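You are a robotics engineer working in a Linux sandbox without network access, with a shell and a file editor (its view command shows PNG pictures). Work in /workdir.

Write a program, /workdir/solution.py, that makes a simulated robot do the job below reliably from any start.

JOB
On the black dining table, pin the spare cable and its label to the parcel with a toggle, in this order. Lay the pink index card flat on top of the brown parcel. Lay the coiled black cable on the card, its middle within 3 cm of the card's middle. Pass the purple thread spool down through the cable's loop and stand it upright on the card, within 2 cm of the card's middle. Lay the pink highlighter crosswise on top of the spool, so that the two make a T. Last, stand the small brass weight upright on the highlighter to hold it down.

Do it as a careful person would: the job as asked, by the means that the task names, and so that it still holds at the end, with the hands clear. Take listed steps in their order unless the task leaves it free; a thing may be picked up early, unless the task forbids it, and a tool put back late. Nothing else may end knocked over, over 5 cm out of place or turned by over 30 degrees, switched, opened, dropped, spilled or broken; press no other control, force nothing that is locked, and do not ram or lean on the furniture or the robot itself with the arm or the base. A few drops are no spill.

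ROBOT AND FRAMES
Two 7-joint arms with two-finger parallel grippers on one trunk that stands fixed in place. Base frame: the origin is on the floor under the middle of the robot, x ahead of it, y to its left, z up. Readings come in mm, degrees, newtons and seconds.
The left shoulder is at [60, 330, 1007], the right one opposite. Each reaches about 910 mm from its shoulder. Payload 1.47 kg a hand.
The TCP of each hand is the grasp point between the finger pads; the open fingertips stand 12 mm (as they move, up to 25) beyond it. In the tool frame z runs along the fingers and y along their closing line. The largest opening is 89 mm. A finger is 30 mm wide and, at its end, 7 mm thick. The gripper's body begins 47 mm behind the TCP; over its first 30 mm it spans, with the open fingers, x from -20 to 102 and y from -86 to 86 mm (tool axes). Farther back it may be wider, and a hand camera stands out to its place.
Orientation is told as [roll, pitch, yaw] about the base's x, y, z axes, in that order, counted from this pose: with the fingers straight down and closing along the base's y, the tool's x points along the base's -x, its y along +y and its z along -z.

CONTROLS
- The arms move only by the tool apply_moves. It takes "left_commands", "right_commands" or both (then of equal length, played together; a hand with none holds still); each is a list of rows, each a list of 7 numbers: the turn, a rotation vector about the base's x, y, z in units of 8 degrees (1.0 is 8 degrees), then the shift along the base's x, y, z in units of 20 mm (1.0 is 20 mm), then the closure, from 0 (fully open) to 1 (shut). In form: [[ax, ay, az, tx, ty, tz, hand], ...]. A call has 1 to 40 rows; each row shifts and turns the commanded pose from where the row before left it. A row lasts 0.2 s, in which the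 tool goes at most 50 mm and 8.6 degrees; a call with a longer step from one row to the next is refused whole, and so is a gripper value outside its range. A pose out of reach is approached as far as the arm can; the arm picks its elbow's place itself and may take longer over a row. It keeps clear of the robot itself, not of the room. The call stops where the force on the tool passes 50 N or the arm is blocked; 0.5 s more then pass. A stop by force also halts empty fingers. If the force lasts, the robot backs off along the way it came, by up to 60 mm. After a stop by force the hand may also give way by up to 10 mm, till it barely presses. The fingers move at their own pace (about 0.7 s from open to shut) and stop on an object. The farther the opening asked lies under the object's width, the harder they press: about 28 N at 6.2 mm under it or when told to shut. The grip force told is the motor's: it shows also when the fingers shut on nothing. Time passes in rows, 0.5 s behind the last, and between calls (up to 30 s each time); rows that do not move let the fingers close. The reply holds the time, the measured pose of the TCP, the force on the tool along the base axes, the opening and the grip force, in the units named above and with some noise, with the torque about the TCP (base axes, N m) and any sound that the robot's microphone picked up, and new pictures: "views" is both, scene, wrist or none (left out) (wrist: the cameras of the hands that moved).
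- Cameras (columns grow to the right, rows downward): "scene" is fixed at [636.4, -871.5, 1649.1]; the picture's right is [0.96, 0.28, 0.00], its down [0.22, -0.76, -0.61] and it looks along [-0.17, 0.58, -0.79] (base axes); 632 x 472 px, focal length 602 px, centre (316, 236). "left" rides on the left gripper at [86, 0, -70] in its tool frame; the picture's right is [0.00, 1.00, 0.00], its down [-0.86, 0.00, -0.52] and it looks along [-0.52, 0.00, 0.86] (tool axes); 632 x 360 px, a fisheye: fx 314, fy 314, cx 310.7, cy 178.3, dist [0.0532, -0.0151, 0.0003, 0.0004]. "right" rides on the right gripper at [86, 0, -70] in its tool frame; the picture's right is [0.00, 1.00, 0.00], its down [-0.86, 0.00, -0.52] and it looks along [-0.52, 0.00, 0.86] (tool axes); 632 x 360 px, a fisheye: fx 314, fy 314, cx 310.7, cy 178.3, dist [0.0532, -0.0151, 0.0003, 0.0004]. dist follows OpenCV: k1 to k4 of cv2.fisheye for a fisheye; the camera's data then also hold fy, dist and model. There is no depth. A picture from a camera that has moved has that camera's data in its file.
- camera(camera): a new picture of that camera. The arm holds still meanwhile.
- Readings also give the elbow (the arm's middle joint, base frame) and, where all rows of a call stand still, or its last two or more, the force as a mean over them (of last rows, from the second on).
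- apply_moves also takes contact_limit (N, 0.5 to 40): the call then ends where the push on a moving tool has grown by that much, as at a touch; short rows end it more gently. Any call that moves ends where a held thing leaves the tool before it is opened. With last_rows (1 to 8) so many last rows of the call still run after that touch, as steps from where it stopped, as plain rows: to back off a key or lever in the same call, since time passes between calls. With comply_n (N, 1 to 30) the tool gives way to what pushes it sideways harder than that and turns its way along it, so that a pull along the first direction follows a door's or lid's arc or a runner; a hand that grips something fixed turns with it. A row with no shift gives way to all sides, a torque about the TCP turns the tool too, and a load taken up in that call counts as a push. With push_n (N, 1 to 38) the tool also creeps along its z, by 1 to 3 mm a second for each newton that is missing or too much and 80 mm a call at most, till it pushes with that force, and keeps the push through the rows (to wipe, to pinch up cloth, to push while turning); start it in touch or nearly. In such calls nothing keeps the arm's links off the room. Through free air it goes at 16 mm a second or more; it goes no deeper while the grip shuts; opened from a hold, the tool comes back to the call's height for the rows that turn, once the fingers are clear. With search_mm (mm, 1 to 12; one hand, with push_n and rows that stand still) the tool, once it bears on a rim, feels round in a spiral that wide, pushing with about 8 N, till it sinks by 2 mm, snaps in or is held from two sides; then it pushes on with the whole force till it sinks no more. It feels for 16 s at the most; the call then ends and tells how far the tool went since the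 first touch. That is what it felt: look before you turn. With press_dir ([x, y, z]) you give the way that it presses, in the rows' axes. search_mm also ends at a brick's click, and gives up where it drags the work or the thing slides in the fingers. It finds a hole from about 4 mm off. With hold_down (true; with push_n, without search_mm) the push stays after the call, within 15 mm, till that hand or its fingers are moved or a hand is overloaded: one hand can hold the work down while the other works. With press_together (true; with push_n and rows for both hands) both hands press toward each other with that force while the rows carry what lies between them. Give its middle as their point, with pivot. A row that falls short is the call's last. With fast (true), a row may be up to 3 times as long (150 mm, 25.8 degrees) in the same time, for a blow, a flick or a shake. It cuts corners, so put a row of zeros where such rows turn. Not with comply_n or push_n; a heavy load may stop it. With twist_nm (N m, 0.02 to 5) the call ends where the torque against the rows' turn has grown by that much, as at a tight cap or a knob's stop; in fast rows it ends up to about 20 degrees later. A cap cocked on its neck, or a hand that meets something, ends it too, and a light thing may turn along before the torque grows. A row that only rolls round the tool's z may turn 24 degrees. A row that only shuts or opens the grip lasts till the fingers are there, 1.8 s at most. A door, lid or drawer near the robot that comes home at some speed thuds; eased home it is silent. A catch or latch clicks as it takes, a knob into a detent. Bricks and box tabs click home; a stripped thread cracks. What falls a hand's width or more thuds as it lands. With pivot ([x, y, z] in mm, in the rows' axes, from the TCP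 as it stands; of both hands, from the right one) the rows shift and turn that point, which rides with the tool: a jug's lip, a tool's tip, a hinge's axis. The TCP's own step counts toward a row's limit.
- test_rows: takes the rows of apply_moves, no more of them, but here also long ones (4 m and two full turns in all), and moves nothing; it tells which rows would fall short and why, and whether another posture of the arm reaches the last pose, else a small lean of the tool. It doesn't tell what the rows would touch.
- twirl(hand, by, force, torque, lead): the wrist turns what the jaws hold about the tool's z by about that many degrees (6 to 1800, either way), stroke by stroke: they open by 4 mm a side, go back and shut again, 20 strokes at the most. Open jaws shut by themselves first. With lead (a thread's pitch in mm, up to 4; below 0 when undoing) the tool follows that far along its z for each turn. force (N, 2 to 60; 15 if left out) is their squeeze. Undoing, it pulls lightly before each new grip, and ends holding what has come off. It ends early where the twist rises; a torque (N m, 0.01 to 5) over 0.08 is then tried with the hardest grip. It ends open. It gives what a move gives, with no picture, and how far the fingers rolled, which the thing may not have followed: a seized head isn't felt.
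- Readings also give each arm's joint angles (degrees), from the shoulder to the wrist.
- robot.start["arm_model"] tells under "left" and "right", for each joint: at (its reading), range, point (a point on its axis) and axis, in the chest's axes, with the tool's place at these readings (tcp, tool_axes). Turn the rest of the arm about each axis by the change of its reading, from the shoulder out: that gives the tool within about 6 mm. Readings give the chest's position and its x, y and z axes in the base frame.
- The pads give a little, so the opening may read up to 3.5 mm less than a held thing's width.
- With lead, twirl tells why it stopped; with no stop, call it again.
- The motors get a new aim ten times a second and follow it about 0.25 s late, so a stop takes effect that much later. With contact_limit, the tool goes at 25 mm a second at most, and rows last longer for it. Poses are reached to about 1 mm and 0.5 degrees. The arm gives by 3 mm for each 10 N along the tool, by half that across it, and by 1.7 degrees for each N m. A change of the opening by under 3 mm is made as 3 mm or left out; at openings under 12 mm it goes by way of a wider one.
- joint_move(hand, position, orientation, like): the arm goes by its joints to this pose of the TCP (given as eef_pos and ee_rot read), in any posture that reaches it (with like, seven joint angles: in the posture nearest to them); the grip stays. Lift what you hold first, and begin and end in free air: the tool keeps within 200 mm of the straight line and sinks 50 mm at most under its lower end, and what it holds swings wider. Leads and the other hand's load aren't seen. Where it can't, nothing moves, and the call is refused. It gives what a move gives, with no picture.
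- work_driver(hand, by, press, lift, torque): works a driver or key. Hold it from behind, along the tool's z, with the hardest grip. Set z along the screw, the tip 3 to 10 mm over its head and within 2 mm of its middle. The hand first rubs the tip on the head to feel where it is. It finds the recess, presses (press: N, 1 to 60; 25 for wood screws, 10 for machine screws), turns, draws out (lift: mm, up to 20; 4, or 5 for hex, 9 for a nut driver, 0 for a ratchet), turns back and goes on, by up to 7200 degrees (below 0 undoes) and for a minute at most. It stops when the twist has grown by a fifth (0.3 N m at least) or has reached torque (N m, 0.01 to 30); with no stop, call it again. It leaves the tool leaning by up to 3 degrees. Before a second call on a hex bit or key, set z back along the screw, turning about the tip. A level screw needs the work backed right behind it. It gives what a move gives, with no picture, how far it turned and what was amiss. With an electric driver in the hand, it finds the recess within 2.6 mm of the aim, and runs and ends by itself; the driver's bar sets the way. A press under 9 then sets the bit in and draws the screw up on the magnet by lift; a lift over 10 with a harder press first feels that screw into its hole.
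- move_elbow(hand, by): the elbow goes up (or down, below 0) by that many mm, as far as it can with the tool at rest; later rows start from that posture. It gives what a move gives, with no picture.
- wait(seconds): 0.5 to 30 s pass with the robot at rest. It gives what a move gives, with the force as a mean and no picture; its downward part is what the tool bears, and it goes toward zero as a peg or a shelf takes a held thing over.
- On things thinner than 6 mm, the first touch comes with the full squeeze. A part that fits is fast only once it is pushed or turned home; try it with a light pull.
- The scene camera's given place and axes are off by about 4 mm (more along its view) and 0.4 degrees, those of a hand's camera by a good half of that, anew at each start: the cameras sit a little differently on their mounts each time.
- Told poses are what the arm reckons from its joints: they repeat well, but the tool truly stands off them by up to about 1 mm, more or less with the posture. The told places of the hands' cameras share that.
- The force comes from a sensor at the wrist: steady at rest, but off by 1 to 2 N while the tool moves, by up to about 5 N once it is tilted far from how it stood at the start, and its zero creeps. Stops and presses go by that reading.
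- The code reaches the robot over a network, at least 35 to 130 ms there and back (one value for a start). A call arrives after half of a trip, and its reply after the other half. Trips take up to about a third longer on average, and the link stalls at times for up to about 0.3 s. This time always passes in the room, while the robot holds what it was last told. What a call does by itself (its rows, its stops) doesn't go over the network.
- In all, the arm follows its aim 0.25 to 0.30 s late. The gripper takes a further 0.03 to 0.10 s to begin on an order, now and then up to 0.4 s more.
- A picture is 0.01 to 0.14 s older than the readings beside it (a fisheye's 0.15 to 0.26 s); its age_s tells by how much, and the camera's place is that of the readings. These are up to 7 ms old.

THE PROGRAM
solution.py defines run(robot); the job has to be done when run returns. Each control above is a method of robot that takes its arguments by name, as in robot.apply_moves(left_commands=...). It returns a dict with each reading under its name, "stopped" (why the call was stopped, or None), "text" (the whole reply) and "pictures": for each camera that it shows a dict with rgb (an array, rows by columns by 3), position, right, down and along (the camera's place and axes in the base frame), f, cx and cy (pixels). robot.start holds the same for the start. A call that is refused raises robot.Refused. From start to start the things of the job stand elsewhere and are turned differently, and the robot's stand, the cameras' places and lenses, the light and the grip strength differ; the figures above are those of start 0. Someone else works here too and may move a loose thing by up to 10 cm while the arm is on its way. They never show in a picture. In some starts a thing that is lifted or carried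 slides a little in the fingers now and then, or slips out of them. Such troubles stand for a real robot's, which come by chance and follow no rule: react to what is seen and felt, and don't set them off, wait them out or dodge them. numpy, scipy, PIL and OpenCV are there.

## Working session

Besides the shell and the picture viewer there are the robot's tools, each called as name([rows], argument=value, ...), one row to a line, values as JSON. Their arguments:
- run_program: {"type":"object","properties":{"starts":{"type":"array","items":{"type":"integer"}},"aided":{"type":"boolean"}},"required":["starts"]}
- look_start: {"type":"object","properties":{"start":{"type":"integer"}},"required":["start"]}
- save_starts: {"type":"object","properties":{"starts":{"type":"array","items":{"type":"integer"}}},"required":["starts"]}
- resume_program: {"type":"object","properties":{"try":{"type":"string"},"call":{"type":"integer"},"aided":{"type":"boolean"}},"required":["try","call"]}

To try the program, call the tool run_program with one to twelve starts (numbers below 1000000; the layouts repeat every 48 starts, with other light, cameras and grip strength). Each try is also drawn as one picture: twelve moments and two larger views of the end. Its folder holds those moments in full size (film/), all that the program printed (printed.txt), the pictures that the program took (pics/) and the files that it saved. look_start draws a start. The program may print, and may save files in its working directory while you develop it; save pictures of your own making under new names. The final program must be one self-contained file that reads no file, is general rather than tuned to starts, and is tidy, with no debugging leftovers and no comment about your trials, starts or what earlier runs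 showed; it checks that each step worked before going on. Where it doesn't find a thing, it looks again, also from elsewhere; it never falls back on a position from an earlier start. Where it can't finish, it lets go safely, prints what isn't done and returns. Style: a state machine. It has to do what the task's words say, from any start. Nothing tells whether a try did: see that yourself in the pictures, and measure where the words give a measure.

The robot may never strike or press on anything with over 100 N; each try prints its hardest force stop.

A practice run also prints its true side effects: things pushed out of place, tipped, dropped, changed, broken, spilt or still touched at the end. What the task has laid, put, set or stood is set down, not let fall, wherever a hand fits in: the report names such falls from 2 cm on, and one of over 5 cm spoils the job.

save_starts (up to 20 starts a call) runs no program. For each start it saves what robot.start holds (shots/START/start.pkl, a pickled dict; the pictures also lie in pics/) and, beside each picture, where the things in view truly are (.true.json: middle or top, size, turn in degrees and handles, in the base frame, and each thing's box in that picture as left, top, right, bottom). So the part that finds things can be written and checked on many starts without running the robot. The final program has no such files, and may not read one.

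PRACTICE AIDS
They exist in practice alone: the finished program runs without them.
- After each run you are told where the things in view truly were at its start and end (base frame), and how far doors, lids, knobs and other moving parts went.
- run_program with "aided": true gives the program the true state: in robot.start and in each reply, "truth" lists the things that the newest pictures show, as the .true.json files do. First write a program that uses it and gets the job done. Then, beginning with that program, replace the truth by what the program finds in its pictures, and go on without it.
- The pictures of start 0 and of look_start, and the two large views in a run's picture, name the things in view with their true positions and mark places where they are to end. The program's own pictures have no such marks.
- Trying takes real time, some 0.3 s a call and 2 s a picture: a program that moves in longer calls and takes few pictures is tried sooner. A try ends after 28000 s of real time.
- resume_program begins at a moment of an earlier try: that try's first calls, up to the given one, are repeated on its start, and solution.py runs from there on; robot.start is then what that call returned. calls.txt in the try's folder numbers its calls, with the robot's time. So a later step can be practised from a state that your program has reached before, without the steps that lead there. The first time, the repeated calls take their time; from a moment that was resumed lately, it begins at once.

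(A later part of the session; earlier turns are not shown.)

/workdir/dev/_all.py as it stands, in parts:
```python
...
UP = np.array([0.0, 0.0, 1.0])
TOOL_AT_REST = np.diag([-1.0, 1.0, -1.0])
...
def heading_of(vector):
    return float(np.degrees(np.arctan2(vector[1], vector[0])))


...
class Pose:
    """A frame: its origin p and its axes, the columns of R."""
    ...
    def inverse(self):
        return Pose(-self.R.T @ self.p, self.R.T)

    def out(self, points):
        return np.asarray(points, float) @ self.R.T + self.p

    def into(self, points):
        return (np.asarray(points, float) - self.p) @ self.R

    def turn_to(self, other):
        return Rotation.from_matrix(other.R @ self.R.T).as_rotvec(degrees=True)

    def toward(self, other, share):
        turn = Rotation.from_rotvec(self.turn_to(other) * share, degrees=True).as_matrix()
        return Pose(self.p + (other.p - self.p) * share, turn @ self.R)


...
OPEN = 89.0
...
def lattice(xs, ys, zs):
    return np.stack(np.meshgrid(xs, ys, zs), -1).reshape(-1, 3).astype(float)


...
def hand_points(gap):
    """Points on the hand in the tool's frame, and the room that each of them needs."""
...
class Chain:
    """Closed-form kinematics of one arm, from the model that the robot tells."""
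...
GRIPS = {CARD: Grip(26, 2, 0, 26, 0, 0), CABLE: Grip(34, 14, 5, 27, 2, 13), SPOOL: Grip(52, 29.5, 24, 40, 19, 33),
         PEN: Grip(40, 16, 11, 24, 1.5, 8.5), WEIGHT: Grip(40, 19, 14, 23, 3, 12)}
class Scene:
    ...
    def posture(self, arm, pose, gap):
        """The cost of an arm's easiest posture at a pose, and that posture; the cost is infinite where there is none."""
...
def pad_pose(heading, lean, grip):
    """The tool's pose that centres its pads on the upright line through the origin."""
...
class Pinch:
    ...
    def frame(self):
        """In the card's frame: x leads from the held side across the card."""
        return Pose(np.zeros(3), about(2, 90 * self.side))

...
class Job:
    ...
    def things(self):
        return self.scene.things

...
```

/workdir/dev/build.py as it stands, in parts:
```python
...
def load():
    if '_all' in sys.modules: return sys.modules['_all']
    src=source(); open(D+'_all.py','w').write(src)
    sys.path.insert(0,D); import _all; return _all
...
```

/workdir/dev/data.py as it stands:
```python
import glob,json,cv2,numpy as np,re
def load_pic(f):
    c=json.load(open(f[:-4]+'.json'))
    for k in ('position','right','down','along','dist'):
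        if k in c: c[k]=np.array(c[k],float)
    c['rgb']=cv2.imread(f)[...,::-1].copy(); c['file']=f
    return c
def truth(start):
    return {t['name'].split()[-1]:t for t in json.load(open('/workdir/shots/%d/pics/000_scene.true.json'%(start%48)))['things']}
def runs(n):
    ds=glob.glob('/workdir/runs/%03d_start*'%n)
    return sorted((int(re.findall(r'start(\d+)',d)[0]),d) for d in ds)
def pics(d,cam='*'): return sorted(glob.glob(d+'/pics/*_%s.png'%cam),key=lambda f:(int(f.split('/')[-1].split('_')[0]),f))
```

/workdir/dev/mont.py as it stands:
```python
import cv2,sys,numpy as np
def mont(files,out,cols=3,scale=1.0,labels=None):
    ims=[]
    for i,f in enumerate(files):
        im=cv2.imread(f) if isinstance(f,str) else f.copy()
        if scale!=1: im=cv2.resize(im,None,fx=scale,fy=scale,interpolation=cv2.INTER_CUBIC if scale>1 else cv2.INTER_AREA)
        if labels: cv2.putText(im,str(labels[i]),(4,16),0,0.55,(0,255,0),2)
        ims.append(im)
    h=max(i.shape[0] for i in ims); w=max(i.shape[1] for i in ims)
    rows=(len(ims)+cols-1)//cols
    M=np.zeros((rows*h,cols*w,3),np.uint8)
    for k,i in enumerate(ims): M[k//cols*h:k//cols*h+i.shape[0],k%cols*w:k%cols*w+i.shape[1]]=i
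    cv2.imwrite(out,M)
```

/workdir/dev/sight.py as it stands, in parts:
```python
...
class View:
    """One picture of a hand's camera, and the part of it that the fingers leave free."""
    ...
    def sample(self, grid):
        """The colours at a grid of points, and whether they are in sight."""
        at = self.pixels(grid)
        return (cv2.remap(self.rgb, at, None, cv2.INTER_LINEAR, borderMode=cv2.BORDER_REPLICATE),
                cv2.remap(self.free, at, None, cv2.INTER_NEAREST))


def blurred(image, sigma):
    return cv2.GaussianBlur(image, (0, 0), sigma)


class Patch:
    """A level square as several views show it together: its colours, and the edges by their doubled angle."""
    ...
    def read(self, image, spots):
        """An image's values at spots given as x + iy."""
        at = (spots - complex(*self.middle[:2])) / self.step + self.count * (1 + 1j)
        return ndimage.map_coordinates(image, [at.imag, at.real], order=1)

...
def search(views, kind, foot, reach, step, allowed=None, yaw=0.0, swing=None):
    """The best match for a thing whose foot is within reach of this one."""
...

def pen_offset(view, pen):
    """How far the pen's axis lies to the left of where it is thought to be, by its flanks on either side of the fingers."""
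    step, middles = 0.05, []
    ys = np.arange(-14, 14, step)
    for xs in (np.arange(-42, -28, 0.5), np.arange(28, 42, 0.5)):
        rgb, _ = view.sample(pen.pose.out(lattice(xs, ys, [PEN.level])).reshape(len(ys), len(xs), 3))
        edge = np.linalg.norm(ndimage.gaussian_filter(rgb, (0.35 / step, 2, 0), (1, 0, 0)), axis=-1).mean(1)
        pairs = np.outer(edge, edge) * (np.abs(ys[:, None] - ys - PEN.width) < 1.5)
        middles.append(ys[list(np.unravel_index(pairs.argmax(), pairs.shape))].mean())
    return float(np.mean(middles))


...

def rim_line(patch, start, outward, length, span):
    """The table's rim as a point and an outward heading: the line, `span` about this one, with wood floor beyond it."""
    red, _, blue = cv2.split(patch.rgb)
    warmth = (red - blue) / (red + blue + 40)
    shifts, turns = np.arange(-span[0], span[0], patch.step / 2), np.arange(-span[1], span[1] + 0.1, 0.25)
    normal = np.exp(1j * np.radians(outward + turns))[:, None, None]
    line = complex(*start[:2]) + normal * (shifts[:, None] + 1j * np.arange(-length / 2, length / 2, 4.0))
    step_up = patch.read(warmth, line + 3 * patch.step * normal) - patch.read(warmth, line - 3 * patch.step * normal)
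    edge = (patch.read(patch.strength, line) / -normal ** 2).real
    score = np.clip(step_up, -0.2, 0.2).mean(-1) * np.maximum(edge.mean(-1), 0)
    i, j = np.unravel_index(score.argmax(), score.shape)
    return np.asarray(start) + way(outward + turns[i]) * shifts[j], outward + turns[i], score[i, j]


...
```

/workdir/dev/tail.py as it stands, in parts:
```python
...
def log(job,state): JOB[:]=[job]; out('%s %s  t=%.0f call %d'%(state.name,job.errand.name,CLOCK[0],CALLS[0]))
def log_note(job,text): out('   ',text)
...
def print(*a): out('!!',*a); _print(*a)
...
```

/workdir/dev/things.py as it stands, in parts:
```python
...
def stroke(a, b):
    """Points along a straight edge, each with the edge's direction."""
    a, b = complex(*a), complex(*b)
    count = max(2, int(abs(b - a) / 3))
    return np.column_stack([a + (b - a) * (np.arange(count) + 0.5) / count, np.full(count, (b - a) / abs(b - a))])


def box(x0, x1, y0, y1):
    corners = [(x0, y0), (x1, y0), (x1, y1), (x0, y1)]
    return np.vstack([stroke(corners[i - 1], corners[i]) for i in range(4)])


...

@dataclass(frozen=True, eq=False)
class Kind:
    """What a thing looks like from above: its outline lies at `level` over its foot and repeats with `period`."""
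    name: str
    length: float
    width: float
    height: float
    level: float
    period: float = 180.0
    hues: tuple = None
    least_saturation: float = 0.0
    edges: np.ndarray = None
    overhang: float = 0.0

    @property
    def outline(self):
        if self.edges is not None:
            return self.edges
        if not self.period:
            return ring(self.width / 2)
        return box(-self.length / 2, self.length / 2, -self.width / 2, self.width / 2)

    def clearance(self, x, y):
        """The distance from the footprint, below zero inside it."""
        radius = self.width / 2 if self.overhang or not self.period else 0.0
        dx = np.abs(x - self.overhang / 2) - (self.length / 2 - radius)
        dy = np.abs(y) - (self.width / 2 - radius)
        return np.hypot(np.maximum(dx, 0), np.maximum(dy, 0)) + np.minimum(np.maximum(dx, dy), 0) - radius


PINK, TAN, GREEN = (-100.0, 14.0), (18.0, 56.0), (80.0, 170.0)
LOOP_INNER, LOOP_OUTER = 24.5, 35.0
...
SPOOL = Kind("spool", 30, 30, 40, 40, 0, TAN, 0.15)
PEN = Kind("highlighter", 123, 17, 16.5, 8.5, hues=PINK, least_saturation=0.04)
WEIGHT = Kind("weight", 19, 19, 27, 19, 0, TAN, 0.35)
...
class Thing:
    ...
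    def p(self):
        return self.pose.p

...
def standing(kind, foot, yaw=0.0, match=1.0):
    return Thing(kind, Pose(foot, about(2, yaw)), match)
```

```bash
cd /workdir
cat > dev/arm.py <<'EOF'
# ---------------------------------------------------------------- moving an arm

class Trouble(Exception):
    """A step did not go as it should."""


class Arm:
    """One arm with its hand and camera. `aim` is the commanded pose, `load` what the hand holds, in the tool's frame."""

    def __init__(self, robot, side):
        self.robot, self.side = robot, side
        self.chain = Chain(robot.start["arm_model"][side], robot.start["chest position"])
        self.closure, self.load, self.parked, self.camera_error = 0.0, None, False, 0.0
        self.note(robot.start)
        self.aim = self.pose

    def note(self, reply):
        """Takes in a reply's readings, and tells why the call was stopped, if it was."""
        position, angles, self.gap = (reply[f"{self.side}_{name}"] for name in ("eef_pos", "ee_rot", "finger_gap"))
        self.pose = Pose(position, Rotation.from_euler("xyz", angles, degrees=True).as_matrix() @ TOOL_AT_REST)
        return reply.get("stopped")

    @property
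    def carried(self):
        return Thing(self.load.kind, self.pose @ self.load.pose)

    @property
    def sideways(self):
        return self.pose.R[:, 1]

    def bearing(self, point):
        return heading_of(point - self.chain.shoulder)

    def outermost(self, pose):
        """Points on the hand and its load at a pose."""
        points = hand_points(round(self.gap))[0]
        return pose.out(np.vstack([points, self.load.hull]) if self.load else points)

    def rows(self, poses, step, turn):
        rows = []
        for last, pose in zip([self.aim, *poses], poses):
            swing, shift = last.turn_to(pose), pose.p - last.p
            count = max(1, int(np.ceil(max(np.linalg.norm(shift) / step, np.linalg.norm(swing) / turn))))
            rows += [[*(swing / count / 8).tolist(), *(shift / count / 20).tolist(), self.closure]] * count
        return rows

    def can_follow(self, poses):
        reply = self.robot.test_rows(**{f"{self.side}_commands": self.rows(poses, 200, 30)})
        return "fall short" not in reply["text"]

    def play(self, *poses, step=40.0, turn=8.0, **options):
        """Goes through poses, and tells why it was stopped, if it was."""
        rows, start, aim, self.parked = self.rows(poses, step, turn), self.aim, poses[-1], False
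        line = aim.p - start.p
        for first in range(0, len(rows), 40):
            stopped = self.note(self.robot.apply_moves(**{f"{self.side}_commands": rows[first:first + 40]}, **options))
            if stopped:
                aim = start.toward(aim, (self.pose.p - start.p) @ line / (line @ line + 1e-9))
                break
        # The commanded pose is not told, but long moves end all around it.
        astray = np.linalg.norm(self.pose.p - aim.p) > 1.6 or np.linalg.norm(self.pose.turn_to(aim)) > 1.0
        self.aim = aim.toward(self.pose, 1.0 if astray else 0.25 * (np.linalg.norm(line) > 40))
        return stopped

    def move(self, *poses, **options):
        stopped = self.play(*poses, **options)
        if stopped:
            raise Trouble(f"the {self.side} arm was stopped: {stopped}")
        if np.linalg.norm(self.pose.p - poses[-1].p) > 12:
            raise Trouble(f"the {self.side} arm fell short")

    def settle(self, pose):
        """Takes out what a move has left over."""
        for _ in range(2):
            if np.linalg.norm(self.aim.p - pose.p) > 0.5 or np.linalg.norm(self.aim.turn_to(pose)) > 0.3:
                self.move(pose, step=10)

    def swing(self, pose, posture):
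        """Goes to a pose by the joints, ending near a given posture."""
        angles = Rotation.from_matrix(pose.R @ TOOL_AT_REST).as_euler("xyz", degrees=True)
        stopped = self.note(self.robot.joint_move(hand=self.side, position=pose.p.tolist(),
                                                  orientation=angles.tolist(), like=posture.tolist()))
        self.aim, self.parked = self.pose, False
        if stopped:
            raise Trouble(f"the {self.side} arm was stopped: {stopped}")

    def feel_down(self, pose, beyond=4.0, limit=1.2):
        """Sinks gently on to a pose; tells how far over it something was touched, or None if nothing was."""
        stages = [pose + UP * height for height in (6, -beyond) if self.pose.p[2] > pose.p[2] + height + 1]
        touched = np.inf
        while stages:
            stopped = self.play(stages[0], step=1.0 if len(stages) > 1 else 0.5, contact_limit=limit)
            over = self.pose.p[2] - pose.p[2]
            if not stopped:
                stages.pop(0)
            elif "left the tool" in stopped:
                raise Trouble("it has left the fingers")
            elif over < 2.0 or touched - over < 1.5:
                return over
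            else:
                touched = over
        return None

    def hop_aside(self, by):
        """Sets the load down anew, a hair's breadth to the side. The joints stick, so this takes several small hops."""
        sideways = self.sideways
        target = self.carried.p @ sideways + by
        for _ in range(10):
            left = target - self.carried.p @ sideways
            if abs(left) < 0.15:
                return
            rest = self.aim + sideways * (left if abs(left) > 1 else np.clip(left, -0.3, 0.3))
            self.move(rest + UP * 1.8)
            self.feel_down(rest, beyond=2.5)
            log_note(self, f"hop {left:.2f} -> {target - self.carried.p @ sideways:.2f} aim-pose {(self.aim.p - self.pose.p) @ sideways:.2f}")

    def steady(self):
        """Commands the very pose that the arm has, so that it has no reason to twitch when the fingers move."""
        self.play(self.pose)

    def set_gap(self, gap):
        self.closure = float(np.clip(1 - gap / OPEN, 0, 1))
        self.play(self.aim)

    def holds(self, grip):
        return abs(self.gap - grip.width) < min(3.5, 0.6 * grip.width)

    def rest(self, seconds=0.5):
        self.note(self.robot.wait(seconds=seconds))

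    def look(self):
        """A picture, taken after a pause: pictures lag behind the readings."""
        self.rest()
        picture = dict(self.robot.camera(camera=self.side)["pictures"][self.side])
        picture["position"] = np.array(picture["position"]) - self.camera_error * self.sideways
        return View(picture, self.gap)
EOF
python3 - <<'EOF'
import re
s=open('/workdir/dev/sight.py').read()
a=s.index('def pen_offset'); b=s.index('def rim_line(')
s=s[:a]+'''def pen_offset(view, pose):
    """How far a pen's middle lies to the left of this pose, by its flanks before and behind the fingers."""
    step, fits = 0.05, []
    xs, ys = np.r_[-44:-24:0.5, 16:56:1.0], np.arange(-15, 15, step)
    flanks = np.abs(ys[:, None] - ys - PEN.width) < 1.2
    for slope in np.radians(np.arange(-3, 3.1, 0.25)):
        grid = lattice(xs, ys, [PEN.level]) @ [[1, slope, 0], [0, 1, 0], [0, 0, 1]]
        rgb, _ = view.sample(pose.out(grid).reshape(len(ys), len(xs), 3))
        edge = np.sqrt(np.linalg.norm(ndimage.gaussian_filter(rgb, (0.35 / step, 1.5, 0), (1, 0, 0)), axis=-1)).mean(1)
        pairs = np.outer(edge, edge) * flanks
        fits.append((pairs.max(), ys[list(np.unravel_index(pairs.argmax(), pairs.shape))].mean()))
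    return max(fits)[1]


def yellow_disc(view, thing):
    """The spool or the weight, seen from above near where it is thought to be: a disc yellower than what is around it."""
    kind = thing.kind
    patch = Patch([view], thing.p + UP * kind.level, kind.width / 2 + 18, 0.5)
    red, green, blue = cv2.split(blurred(patch.rgb, 1))
    dull, full = (0.05, 0.22) if kind is WEIGHT else (0.02, 0.1)
    yellow = np.clip(((green - blue) / (red + green + blue + 10) - dull) / (full - dull), 0, 1)
    radius = np.linalg.norm(patch.grid - patch.middle, axis=-1)
    disc, halo = radius < kind.width / 2, np.abs(radius - kind.width / 2 - 2) < 2
    score = cv2.filter2D(yellow, -1, disc / disc.sum() - 0.5 * halo / halo.sum()) * (radius < 13)
    peak = np.unravel_index(score.argmax(), score.shape)
    return standing(kind, patch.grid[peak] - UP * kind.level, thing.yaw, score[peak])


def stayed_put(before, after, weight):
    """Whether the weight's knob and shine are the same in two views."""
    near, wide = (np.log(Patch([view], weight.p + UP * WEIGHT.level, reach, 0.25).rgb.sum(-1) + 20)
                  for view, reach in ((before, 6.5), (after, 7.5)))
    log_note(None, f"same {cv2.matchTemplate(wide, near, cv2.TM_CCOEFF_NORMED).max():.2f} {cv2.matchTemplate(wide, near, cv2.TM_CCOEFF_NORMED)[4, 4]:.2f}")
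    return cv2.matchTemplate(wide, near, cv2.TM_CCOEFF_NORMED).max() > 0.75


'''+s[b:]
open('/workdir/dev/sight.py','w').write(s)

s=open('/workdir/dev/things.py').read()
s=s.replace('''

@dataclass
class Thing:''','''LYING_SPOOL = Kind("spool on its side", 40, 30, 30, 15, hues=PURPLE, least_saturation=0.15)
LYING_WEIGHT = Kind("weight on its side", 28, 19, 19, 9.5, 360, TAN, 0.35, overhang=10,
                    edges=np.vstack([box(-9, 9, -9.5, 9.5), stroke((11, 3.5), (18, 3.5)), stroke((11, -3.5), (18, -3.5)),
                                     stroke((18, -3), (18, 3))]))
TOPPLED = {SPOOL: LYING_SPOOL, WEIGHT: LYING_WEIGHT}


@dataclass
class Thing:''')
s=s.replace("PINK, TAN, GREEN = (-100.0, 14.0), (18.0, 56.0), (80.0, 170.0)","PINK, TAN, GREEN, PURPLE = (-100.0, 14.0), (18.0, 56.0), (80.0, 170.0), (240.0, 305.0)")
s=s.replace('''    @property
    def hull(self):''','''    @property
    def toppled(self):
        return self.kind in TOPPLED.values()

    @property
    def hull(self):''')
open('/workdir/dev/things.py','w').write(s)
EOF
cat > dev/t_pen.py <<'EOF'
import sys; sys.path.insert(0,'/workdir/dev')
from data import *; import build; build.load(); from _all import *
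from mont import *
for s,ns,lean,pairs in ((13,(512,519,525,531,535,542,549,555,561,567,571),31,((531,535),(567,571))),(31,(301,308,314,318,326,332,338,342),42,((314,318),(338,342)))):
    d='/workdir/runs/017_start%d/pics/'%s; V={n:View(load_pic(d+'%d_right.png'%n),19) for n in ns}
    w=Thing(WEIGHT,V[ns[0]].tool@pad_pose(0,lean,GRIPS[WEIGHT]).inverse()); pen=Thing(PEN,w.pose+UP*-16.5)
    print(s,np.round([pen_offset(V[n],pen.pose) for n in ns],2),[stayed_put(V[a],V[b],yellow_disc(V[a],w)) for a,b in pairs])
for n in (238,252,282,296,325,367):
    v=View(load_pic('/workdir/runs/017_start13/pics/%d_right.png'%n),29); w=Thing(SPOOL,v.tool@pad_pose(0,31,GRIPS[SPOOL]).inverse()); t=yellow_disc(v,w); print(n,np.round(w.pose.into(t.p),1),'%.2f'%t.match)
ims=[]
for n in (295,308,312,316,322,338,277,284):
    v=View(load_pic('/workdir/runs/017_start0/pics/%d_right.png'%n),40); p=np.array([650,-425,740.]) if n>290 else np.array([680,-383,740.])
    a,b=(search([v],k,p,20,.7) for k in (WEIGHT,LYING_WEIGHT)); print(n,'up %.2f lying %.2f'%(a.match,b.match),np.round(b.pose.out([4.5,0,0])-p,1),round(b.yaw))
    P=Patch([v],b.p+UP*9.5,25,.25); im=P.rgb[...,::-1].astype(np.uint8).copy()
    for x in b.hull[:len(b.hull)//2]: cv2.circle(im,tuple(np.rint((x-b.p)[:2]*4+100).astype(int)),1,(0,255,0))
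    ims.append(im)
mont(ims,'/workdir/view/a.png',8,1)
EOF
python3 dev/t_pen.py
```

```text
13 [1.03 1.15 0.88 1.18 1.05 1.43 1.13 1.18 0.98 0.98 0.88] [np.True_, np.True_]
31 [-0.77 -0.97 -0.92 -1.05 -1.1  -0.85 -0.55 -0.65] [np.True_, np.True_]
238 [ 1.1  1.7 -0. ] 0.81
252 [2.7 2.4 0. ] 0.75
282 [2.1 1.4 0. ] 0.80
296 [2.7 2.4 0. ] 0.77
325 [1.7 2.1 0. ] 0.80
367 [0.1 2.1 0. ] 0.80
295 up 0.01 lying 0.01 [21.1 -9.9  0. ] -64
308 up 0.23 lying 0.38 [8.3 6.3 0. ] -128
312 up 0.50 lying 0.49 [ 1.8 -0.5  0. ] -136
316 up 0.56 lying 0.55 [1.6 1.2 0. ] -137
322 up 0.51 lying 0.59 [ 1.7 -1.5  0. ] -136
338 up 0.53 lying 0.47 [ 3.3 -1.2  0. ] -140
277 up 0.00 lying 0.00 [-45.8 -41.3   0. ] -180
284 up 0.34 lying 0.43 [ 2.1 -3.5  0. ] -107
```

View /workdir/view/a.png

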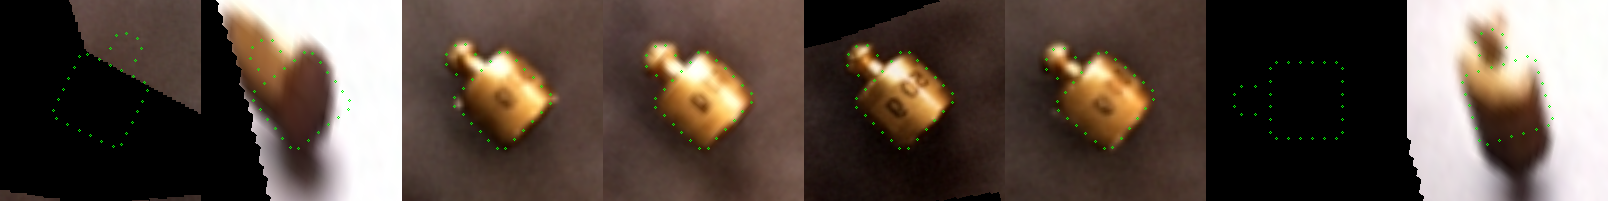

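```bash
cd /workdir/dev; wc -l *.py; cat core.py things.py
```

```text
  1491 _all.py
   136 arm.py
    15 build.py
   166 core.py
    13 data.py
    23 e1.py
    28 e2.py
    21 e3.py
    24 e4.py
    19 e5.py
    41 e6.py
    41 e7.py
    44 e8.py
   525 job.py
   122 lib0.py
     9 m.py
    13 mont.py
   347 plan.py
   211 sight.py
    21 t_close.py
    17 t_pen.py
    25 t_plan.py
    31 t_plan2.py
    44 t_plan3.py
    31 t_survey.py
     8 t_w.py
    51 tail.py
   114 things.py
    15 x1.py
    17 xlib.py
     8 z1.py
     9 z2.py
  3680 total
import enum
import functools
import itertools
from collections import Counter
from dataclasses import dataclass, replace

import cv2
import numpy as np
from scipy import ndimage, optimize, sparse
from scipy.spatial.transform import Rotation

# ---------------------------------------------------------------- geometry

UP = np.array([0.0, 0.0, 1.0])
TOOL_AT_REST = np.diag([-1.0, 1.0, -1.0])
SIDES = ("left", "right")


def about(axis, degrees):
    """Rotation matrices about the x, y or z axis (0, 1, 2), for one angle or an array of them."""
    a = np.radians(degrees)
    i, j = (axis + 1) % 3, (axis + 2) % 3
    m = np.zeros(np.shape(a) + (3, 3))
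    m[..., axis, axis] = 1
    m[..., i, i] = m[..., j, j] = np.cos(a)
    m[..., j, i], m[..., i, j] = np.sin(a), -np.sin(a)
    return m


def wrap(degrees, period=360.0):
    return (degrees + period / 2) % period - period / 2


def way(degrees):
    """The level unit vector with this heading."""
    return about(2, degrees)[..., 0]


def heading_of(vector):
    return float(np.degrees(np.arctan2(vector[1], vector[0])))


def at_height(point, z):
    return np.array([point[0], point[1], z], float)


def apart(a, b):
    """The distance of two points as seen from above."""
    return float(np.hypot(a[0] - b[0], a[1] - b[1]))


def leaning(heading, lean, roll=0.0):
    """Tool axes with the fingertips swung from straight down toward a heading, the camera ahead of them."""
    return about(2, heading) @ about(1, -lean) @ np.diag([1.0, -1.0, -1.0]) @ about(2, roll)


class Pose:
    """A frame: its origin p and its axes, the columns of R."""

    def __init__(self, p, R):
        self.p, self.R = np.array(p, float), np.array(R, float)

    def __matmul__(self, other):
        return Pose(self.out(other.p), self.R @ other.R)

    def __add__(self, shift):
        return Pose(self.p + shift, self.R)

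    def inverse(self):
        return Pose(-self.R.T @ self.p, self.R.T)

    def out(self, points):
        return np.asarray(points, float) @ self.R.T + self.p

    def into(self, points):
        return (np.asarray(points, float) - self.p) @ self.R

    def turn_to(self, other):
        return Rotation.from_matrix(other.R @ self.R.T).as_rotvec(degrees=True)

    def toward(self, other, share):
        turn = Rotation.from_rotvec(self.turn_to(other) * share, degrees=True).as_matrix()
        return Pose(self.p + (other.p - self.p) * share, turn @ self.R)


# ---------------------------------------------------------------- the robot

OPEN = 89.0
FINGER_HALF_WIDTH, FINGER_THICKNESS = 15.0, 7.0
CAMERA_TILT = 31.0
CAMERA_ON_TOOL = Pose([86.0, 0.0, -70.0], about(1, -CAMERA_TILT) @ about(2, 90))


def tip_reach(gap):
    """How far the fingertips stand beyond the TCP: they ride on links of 55 mm."""
    return np.sqrt(55.0 ** 2 - (gap / 2 - 9.0) ** 2) - 29.3


def finger_pieces(gap):
    """The corners of the fingers' convex parts, in the tool's frame."""
    sections = [(0, 0, FINGER_THICKNESS), (32, 0, 11), (36, 0, 19), (64, 0, 40), (75, 0, 44)]
    rims = [[(x, gap / 2 + y, tip_reach(gap) - back) for x in (-FINGER_HALF_WIDTH, FINGER_HALF_WIDTH) for y in span]
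            for back, *span in sections]
    return [np.array(a + b) * [1, side, 1] for a, b in zip(rims, rims[1:]) for side in (-1, 1)]


def lattice(xs, ys, zs):
    return np.stack(np.meshgrid(xs, ys, zs), -1).reshape(-1, 3).astype(float)


@functools.lru_cache
def hand_points(gap):
    """Points on the hand in the tool's frame, and the room that each of them needs."""
    fingers = np.vstack([np.linspace(*np.split(np.linspace(piece[[0, 1, 4, 5]], piece[[2, 3, 6, 7]], 5), 2, 1), 5)
                        .reshape(-1, 3) for piece in finger_pieces(gap)])
    body = np.vstack([lattice([-20, 20], [-50, -25, 0, 25, 50], [-47]),
                      lattice([-36, 0, 36], [-60, -30, 0, 30, 60], [-77, -110, -150]),
                      lattice([60, 102], [-22, 22], [-47, -75, -105])])
    wrist = lattice([0], [0], [-180, -220, -260])
    return np.vstack([fingers, body, wrist]), np.repeat([0.0, 8.0, 60.0], [len(fingers), len(body), len(wrist)])


class Chain:
    """Closed-form kinematics of one arm, from the model that the robot tells."""

    def __init__(self, model, chest):
        points, axes = np.array(model["point"]), np.array(model["axis"])
        frame, origins, signs = Pose(np.zeros(3), np.eye(3)), [], []
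        for point, axis, reading in zip(points, axes, model["at"]):
            origins.append(frame.out(point))
            signs.append(np.sign((frame.R @ axis).sum()))
            back = Rotation.from_rotvec(-reading * axis / np.linalg.norm(axis), degrees=True).as_matrix()
            frame = frame @ Pose(point - back @ point, back)
        tool = frame @ Pose(model["tcp"], np.transpose(model["tool_axes"]))
        self.signs, self.limits, self.tool_axes = np.array(signs), np.array(model["range"]), np.round(tool.R)
        self.shoulder = origins[1] + chest
        self.upper, self.fore, self.hand = origins[3] - origins[1], origins[5] - origins[3], tool.p - origins[5]

    @property
    def length(self):
        return np.linalg.norm(self.upper) + np.linalg.norm(self.fore)

    def postures(self, pose, slack=8.0):
        """All postures at a pose, in steps of the last joint: joint angles, elbows and wrists."""
        q7 = np.tile(np.arange(-168.0, 169.0, 4.0), 2)
        hand = pose.R @ self.tool_axes.T @ about(2, -q7)
        wrist = pose.p - hand @ self.hand
        span = wrist - self.shoulder
        a, b, length = np.linalg.norm(self.upper), np.linalg.norm(self.fore), np.linalg.norm(span, axis=1)
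        straight = np.arctan2(self.upper[0], self.upper[2]) - np.arctan2(self.fore[0], self.fore[2])
        q4 = np.degrees(straight + np.arccos(np.clip((length ** 2 - a * a - b * b) / (2 * a * b), -1, 1)))
        in_fore, in_hand = about(1, -q4) @ self.upper + self.fore, np.einsum("nij,ni->nj", hand, span)
        sine = -in_hand[:, 1] / in_fore[:, 0]
        q5 = np.degrees(np.arcsin(np.clip(sine, -1, 1)))
        q5[len(q5) // 2:] = wrap(180 - q5[len(q5) // 2:])
        q6 = wrap(np.degrees(np.arctan2(in_fore[:, 0] * np.cos(np.radians(q5)), in_fore[:, 2])
                             - np.arctan2(in_hand[:, 0], in_hand[:, 2])))
        upper = hand @ about(1, -q6) @ about(2, -q5) @ about(1, -q4)
        lean = np.where(upper[:, 0, 2] < 0, -1.0, 1.0)
        q1 = np.degrees(np.arctan2(lean * upper[:, 1, 2], lean * upper[:, 0, 2]))
        q2 = lean * np.degrees(np.arccos(np.clip(upper[:, 2, 2], -1, 1)))
        q3 = np.degrees(np.arctan2(lean * upper[:, 2, 1], -lean * upper[:, 2, 0]))
        joints = np.stack([q1, q2, q3, q4, q5, q6, q7], 1) * self.signs
        good = ((length < a + b - slack) & (np.abs(sine) < 1)
                & (joints > self.limits[:, 0] + 8).all(1) & (joints < self.limits[:, 1] - 8).all(1))
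        return joints[good], (self.shoulder + upper @ self.upper)[good], wrist[good]
# ---------------------------------------------------------------- the things

TABLE_TOP = 740.0


def stroke(a, b):
    """Points along a straight edge, each with the edge's direction."""
    a, b = complex(*a), complex(*b)
    count = max(2, int(abs(b - a) / 3))
    return np.column_stack([a + (b - a) * (np.arange(count) + 0.5) / count, np.full(count, (b - a) / abs(b - a))])


def box(x0, x1, y0, y1):
    corners = [(x0, y0), (x1, y0), (x1, y1), (x0, y1)]
    return np.vstack([stroke(corners[i - 1], corners[i]) for i in range(4)])


def ring(radius):
    spokes = np.exp(2j * np.pi * np.arange(32) / 32)
    return np.column_stack([radius * spokes, 1j * spokes])


@dataclass(frozen=True, eq=False)
class Kind:
    """What a thing looks like from above: its outline lies at `level` over its foot and repeats with `period`."""
    name: str
    length: float
    width: float
    height: float
    level: float
    period: float = 180.0
    hues: tuple = None
    least_saturation: float = 0.0
    edges: np.ndarray = None
    overhang: float = 0.0

    @property
    def outline(self):
        if self.edges is not None:
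            return self.edges
        if not self.period:
            return ring(self.width / 2)
        return box(-self.length / 2, self.length / 2, -self.width / 2, self.width / 2)

    def clearance(self, x, y):
        """The distance from the footprint, below zero inside it."""
        radius = self.width / 2 if self.overhang or not self.period else 0.0
        dx = np.abs(x - self.overhang / 2) - (self.length / 2 - radius)
        dy = np.abs(y) - (self.width / 2 - radius)
        return np.hypot(np.maximum(dx, 0), np.maximum(dy, 0)) + np.minimum(np.maximum(dx, dy), 0) - radius


PINK, TAN, GREEN, PURPLE = (-100.0, 14.0), (18.0, 56.0), (80.0, 170.0), (240.0, 305.0)
LOOP_INNER, LOOP_OUTER = 24.5, 35.0
CARD = Kind("index card", 127, 76, 2, 2, hues=PINK, least_saturation=0.04)
PARCEL = Kind("parcel", 120, 80, 35, 35, hues=TAN, least_saturation=0.15)
CABLE = Kind("cable", 121, 70, 14, 8, 360, overhang=51,
             edges=np.vstack([ring(LOOP_INNER + 1), ring(30), ring(LOOP_OUTER - 1),
                              box(51, 86, 5, 17), box(51, 86, -16.5, -8.5)]))
SPOOL = Kind("spool", 30, 30, 40, 40, 0, TAN, 0.15)
PEN = Kind("highlighter", 123, 17, 16.5, 8.5, hues=PINK, least_saturation=0.04)
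WEIGHT = Kind("weight", 19, 19, 27, 19, 0, TAN, 0.35)
MARKER = Kind("green marker", 135, 20, 20, 10, hues=GREEN, least_saturation=0.2)
LYING_SPOOL = Kind("spool on its side", 40, 30, 30, 15, hues=PURPLE, least_saturation=0.15)
LYING_WEIGHT = Kind("weight on its side", 28, 19, 19, 9.5, 360, TAN, 0.35, overhang=10,
                    edges=np.vstack([box(-9, 9, -9.5, 9.5), stroke((11, 3.5), (18, 3.5)), stroke((11, -3.5), (18, -3.5)),
                                     stroke((18, -3), (18, 3))]))
TOPPLED = {SPOOL: LYING_SPOOL, WEIGHT: LYING_WEIGHT}


@dataclass
class Thing:
    """A thing at its place; the frame's origin is the middle of its foot, for the cable that of its loop."""
    kind: Kind
    pose: Pose
    match: float = 1.0

    @property
    def p(self):
        return self.pose.p

    @property
    def yaw(self):
        return heading_of(self.pose.R[:, 0])

    @property
    def top(self):
        return self.p[2] + self.kind.height

    @property
    def raised(self):
        return self.p[2] > TABLE_TOP + 10

    @property
    def toppled(self):
        return self.kind in TOPPLED.values()

    @property
    def hull(self):
        rim = self.kind.outline[:, 0]
        return self.pose.out([(spot.real, spot.imag, z) for z in (0, self.kind.height) for spot in rim])

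    def clearance(self, points):
        local = self.pose.into(points)
        return self.kind.clearance(local[..., 0], local[..., 1])

    def distance(self, points):
        over = np.asarray(points)[..., 2] - self.top
        aside = self.clearance(points)
        return np.where((over > 0) & (aside > 0), np.hypot(over, aside), np.maximum(over, aside))


def standing(kind, foot, yaw=0.0, match=1.0):
    return Thing(kind, Pose(foot, about(2, yaw)), match)
```

```bash
cd /workdir/dev; cat sight.py
```

```text
# ---------------------------------------------------------------- pictures

class View:
    """One picture of a hand's camera, and the part of it that the fingers leave free."""

    def __init__(self, picture, gap):
        self.data = picture
        self.rgb = np.asarray(picture["rgb"], np.float32)
        self.pose = Pose(picture["position"], np.column_stack([picture[k] for k in ("right", "down", "along")]))
        self.tool = self.pose @ CAMERA_ON_TOOL.inverse()
        self.free = np.ones(self.rgb.shape[:2], np.float32)
        for piece in finger_pieces(gap):
            cv2.fillConvexPoly(self.free, cv2.convexHull(self.pixels(self.tool.out(piece))).astype(np.int32), 0)
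        self.free = cv2.erode(self.free, np.ones((11, 11)))

    def pixels(self, points):
        c = self.data
        x, y, z = np.moveaxis(self.pose.into(points), -1, 0)
        r = np.hypot(x, y) + 1e-9
        angle = np.arctan2(r, z)
        scale = angle * np.polyval([*c["dist"][::-1], 1.0], angle ** 2) / r
        return np.stack([c["cx"] + c["f"] * x * scale, c["cy"] + c["fy"] * y * scale], -1).astype(np.float32)

    def sample(self, grid):
        """The colours at a grid of points, and whether they are in sight."""
        at = self.pixels(grid)
        return (cv2.remap(self.rgb, at, None, cv2.INTER_LINEAR, borderMode=cv2.BORDER_REPLICATE),
                cv2.remap(self.free, at, None, cv2.INTER_NEAREST))


def blurred(image, sigma):
    return cv2.GaussianBlur(image, (0, 0), sigma)


class Patch:
    """A level square as several views show it together: its colours, and the edges by their doubled angle."""

    def __init__(self, views, middle, reach, step):
        count = int(np.ceil(reach / step))
        axis = np.arange(-count, count + 1) * step
        self.middle, self.step, self.count = np.array(middle, float), step, count
        self.grid = self.middle + np.stack(np.meshgrid(axis, axis, [0.0]), -1)[:, :, 0]
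        self.rgb, self.edges, self.strength, total = 0.0, 0.0, 0.0, 1e-9
        for view in views:
            rgb, free = view.sample(self.grid)
            tone = blurred(16 * np.sqrt(rgb + 4), 0.8)
            gy, gx = np.gradient(tone, axis=(0, 1))
            slope = gx + 1j * gy
            edges, power = -(slope ** 2).mean(-1), (np.abs(slope) ** 2).mean(-1)
            glare = cv2.medianBlur(rgb.mean(-1).astype(np.uint8), 2 * int(60 / step) + 1) if len(views) > 1 else 0
            steepness = (view.pose.p[2] - self.middle[2]) / np.linalg.norm(self.grid - view.pose.p, axis=-1)
            weight = free * steepness ** 4 / (1 + (glare / 90.0) ** 4)
            self.rgb = self.rgb + weight[..., None] * rgb
            self.edges = self.edges + weight * edges / (power + EDGE_FLOOR ** 2)
            self.strength = self.strength + weight * edges / np.sqrt(power + EDGE_FLOOR ** 2)
            total = total + weight
        self.rgb = (self.rgb / total[..., None]).astype(np.float32)
        self.edges, self.strength = self.edges / total, self.strength / total

    def read(self, image, spots):
        """An image's values at spots given as x + iy."""
        at = (spots - complex(*self.middle[:2])) / self.step + self.count * (1 + 1j)
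        return ndimage.map_coordinates(image, [at.imag, at.real], order=1)

    def likeness(self, kind):
        """Where the colour is that of this kind of thing."""
        hue, saturation, value = cv2.split(cv2.cvtColor(self.rgb / 255, cv2.COLOR_RGB2HSV))
        low, high = kind.hues
        return (((hue - low) % 360 < high - low) & (saturation > kind.least_saturation) & (value > 0.3)).astype(np.float32)


EDGE_FLOOR = 4.0


def scan(patch, kind, yaws):
    """For each point of the patch the best match of the outline and colour there, and the yaw that gives it."""
    size = int(np.ceil(np.abs(kind.outline[:, 0]).max() / patch.step)) + 1
    axis = np.arange(-size, size + 1) * patch.step
    spots = axis + 1j * axis[:, None]
    parts = [blurred(part.astype(np.float32), 0.8) for part in (patch.edges.real, patch.edges.imag)]
    colour = patch.likeness(kind) if kind.hues else None
    scores = []
    for turn in np.exp(1j * np.radians(yaws)):
        points, directions = (kind.outline * turn).T
        stamp = np.zeros(spots.shape, np.complex64)
        at = points / patch.step + size * (1 + 1j)
        np.add.at(stamp, (np.rint(at.imag).astype(int), np.rint(at.real).astype(int)), directions ** 2 / len(at))
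        score = sum(cv2.filter2D(part, -1, mask.copy(), borderType=cv2.BORDER_CONSTANT)
                    for part, mask in zip(parts, (stamp.real, stamp.imag)))
        if kind.hues:
            inside = (kind.clearance((spots / turn).real, (spots / turn).imag) < -2).astype(np.float32)
            score *= np.minimum(1, 0.1 + 3 * cv2.filter2D(colour, -1, inside / inside.sum()))
        scores.append(score)
    return np.max(scores, 0), np.asarray(yaws)[np.argmax(scores, 0)]


def fit(patch, kind, spot, yaw):
    """The outline moved on to the strongest edges nearby."""
    lever = np.abs(kind.outline[:, 0]).max()

    def response(image, change):
        turn = np.exp(1j * (np.radians(yaw) + (change[2] / lever if kind.period else 0)))
        points, directions = (kind.outline * turn).T
        return (patch.read(image, points + complex(spot[0] + change[0], spot[1] + change[1])) / directions ** 2).real.mean()

    start = np.vstack([np.zeros(3), np.eye(3) * patch.step])
    best = optimize.minimize(lambda change: -response(patch.strength, change), start[0], method="Nelder-Mead",
                             options=dict(initial_simplex=start, xatol=0.03, fatol=1e-3)).x
    foot = [spot[0] + best[0], spot[1] + best[1], patch.middle[2] - kind.level]
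    return standing(kind, foot, yaw + np.degrees(best[2] / lever) * bool(kind.period), response(patch.edges, best))


def search(views, kind, foot, reach, step, allowed=None, yaw=0.0, swing=None):
    """The best match for a thing whose foot is within reach of this one."""
    lever = np.abs(kind.outline[:, 0]).max()
    patch = Patch(views, foot + UP * kind.level, reach + lever + 4 * step, step)
    swing = min(swing or 180.0, kind.period / 2)
    yaws = yaw + np.linspace(-swing, swing, 1 + 2 * int(np.ceil(np.radians(swing) * lever / (3 * step))))
    score, best_yaw = scan(patch, kind, yaws)
    score *= np.linalg.norm(patch.grid - patch.middle, axis=-1) <= reach
    if allowed:
        score *= allowed(patch.grid)
    peak = np.unravel_index(score.argmax(), score.shape)
    thing = fit(patch, kind, patch.grid[peak], best_yaw[peak])
    thing.match = score[peak]
    return thing


def pen_offset(view, pose):
    """How far a pen's middle lies to the left of this pose, by its flanks before and behind the fingers."""
    step, fits = 0.05, []
    xs, ys = np.r_[-44:-24:0.5, 16:56:1.0], np.arange(-15, 15, step)
    flanks = np.abs(ys[:, None] - ys - PEN.width) < 1.2
    for slope in np.radians(np.arange(-3, 3.1, 0.25)):
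        grid = lattice(xs, ys, [PEN.level]) @ [[1, slope, 0], [0, 1, 0], [0, 0, 1]]
        rgb, _ = view.sample(pose.out(grid).reshape(len(ys), len(xs), 3))
        edge = np.sqrt(np.linalg.norm(ndimage.gaussian_filter(rgb, (0.35 / step, 1.5, 0), (1, 0, 0)), axis=-1)).mean(1)
        pairs = np.outer(edge, edge) * flanks
        fits.append((pairs.max(), ys[list(np.unravel_index(pairs.argmax(), pairs.shape))].mean()))
    return max(fits)[1]


def yellow_disc(view, thing):
    """The spool or the weight, seen from above near where it is thought to be: a disc yellower than what is around it."""
    kind = thing.kind
    patch = Patch([view], thing.p + UP * kind.level, kind.width / 2 + 18, 0.5)
    red, green, blue = cv2.split(blurred(patch.rgb, 1))
    dull, full = (0.05, 0.22) if kind is WEIGHT else (0.02, 0.1)
    yellow = np.clip(((green - blue) / (red + green + blue + 10) - dull) / (full - dull), 0, 1)
    radius = np.linalg.norm(patch.grid - patch.middle, axis=-1)
    disc, halo = radius < kind.width / 2, np.abs(radius - kind.width / 2 - 2) < 2
    score = cv2.filter2D(yellow, -1, disc / disc.sum() - 0.5 * halo / halo.sum()) * (radius < 13)
    peak = np.unravel_index(score.argmax(), score.shape)
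    return standing(kind, patch.grid[peak] - UP * kind.level, thing.yaw, score[peak])


def stayed_put(before, after, weight):
    """Whether the weight's knob and shine are the same in two views."""
    near, wide = (np.log(Patch([view], weight.p + UP * WEIGHT.level, reach, 0.25).rgb.sum(-1) + 20)
                  for view, reach in ((before, 6.5), (after, 7.5)))
    log_note(None, f"same {cv2.matchTemplate(wide, near, cv2.TM_CCOEFF_NORMED).max():.2f} {cv2.matchTemplate(wide, near, cv2.TM_CCOEFF_NORMED)[4, 4]:.2f}")
    return cv2.matchTemplate(wide, near, cv2.TM_CCOEFF_NORMED).max() > 0.75


def rim_line(patch, start, outward, length, span):
    """The table's rim as a point and an outward heading: the line, `span` about this one, with wood floor beyond it."""
    red, _, blue = cv2.split(patch.rgb)
    warmth = (red - blue) / (red + blue + 40)
    shifts, turns = np.arange(-span[0], span[0], patch.step / 2), np.arange(-span[1], span[1] + 0.1, 0.25)
    normal = np.exp(1j * np.radians(outward + turns))[:, None, None]
    line = complex(*start[:2]) + normal * (shifts[:, None] + 1j * np.arange(-length / 2, length / 2, 4.0))
    step_up = patch.read(warmth, line + 3 * patch.step * normal) - patch.read(warmth, line - 3 * patch.step * normal)
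    edge = (patch.read(patch.strength, line) / -normal ** 2).real
    score = np.clip(step_up, -0.2, 0.2).mean(-1) * np.maximum(edge.mean(-1), 0)
    i, j = np.unravel_index(score.argmax(), score.shape)
    return np.asarray(start) + way(outward + turns[i]) * shifts[j], outward + turns[i], score[i, j]


class Table:
    """The table's top, by its near, right and left rims; each rim is a frame with x pointing off the table."""

    def __init__(self, views):
        patch = Patch(views, [420, 0, TABLE_TOP], 750, 2.5)
        point, outward, *scores = rim_line(patch, [420, 0, TABLE_TOP], 180, 500, (230, 12))
        self.rims = [Pose(point, about(2, outward))]
        for side in (1, -1):
            start = self.rims[0].out([-70, side * 470, 0])
            point, _, score = rim_line(patch, start, outward + side * 90, 110, (220, 0))
            self.rims.append(Pose(point, about(2, outward + side * 90)))
            scores.append(score)
        self.match = min(scores)
        self.front = Pose((self.rims[1].p + self.rims[2].p) / 2 + way(outward) * 70, about(2, outward + 180))

    def clearance(self, points):
        """How far points are beyond the rim, below zero over the table."""
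        beyond = np.stack([rim.into(points)[..., 0] for rim in self.rims])
        return np.linalg.norm(np.maximum(beyond, 0), axis=0) + np.minimum(beyond.max(0), 0)

    def depth(self, points):
        """How far points are behind the near rim."""
        return self.front.into(points)[..., 0]

    def refine(self, view, point):
        """Measures anew, in a close view, each rim that runs near this point."""
        for i, rim in enumerate(self.rims):
            inside, along, _ = rim.into(point)
            if -inside < 110:
                start, outward = rim.out([0, along, 0]), heading_of(rim.R[:, 0])
                start, _, match = rim_line(Patch([view], start, 150, 1.0), start, outward, 280, (14, 0))
                if match > 0.2:
                    self.rims[i] = Pose(start, rim.R)
```

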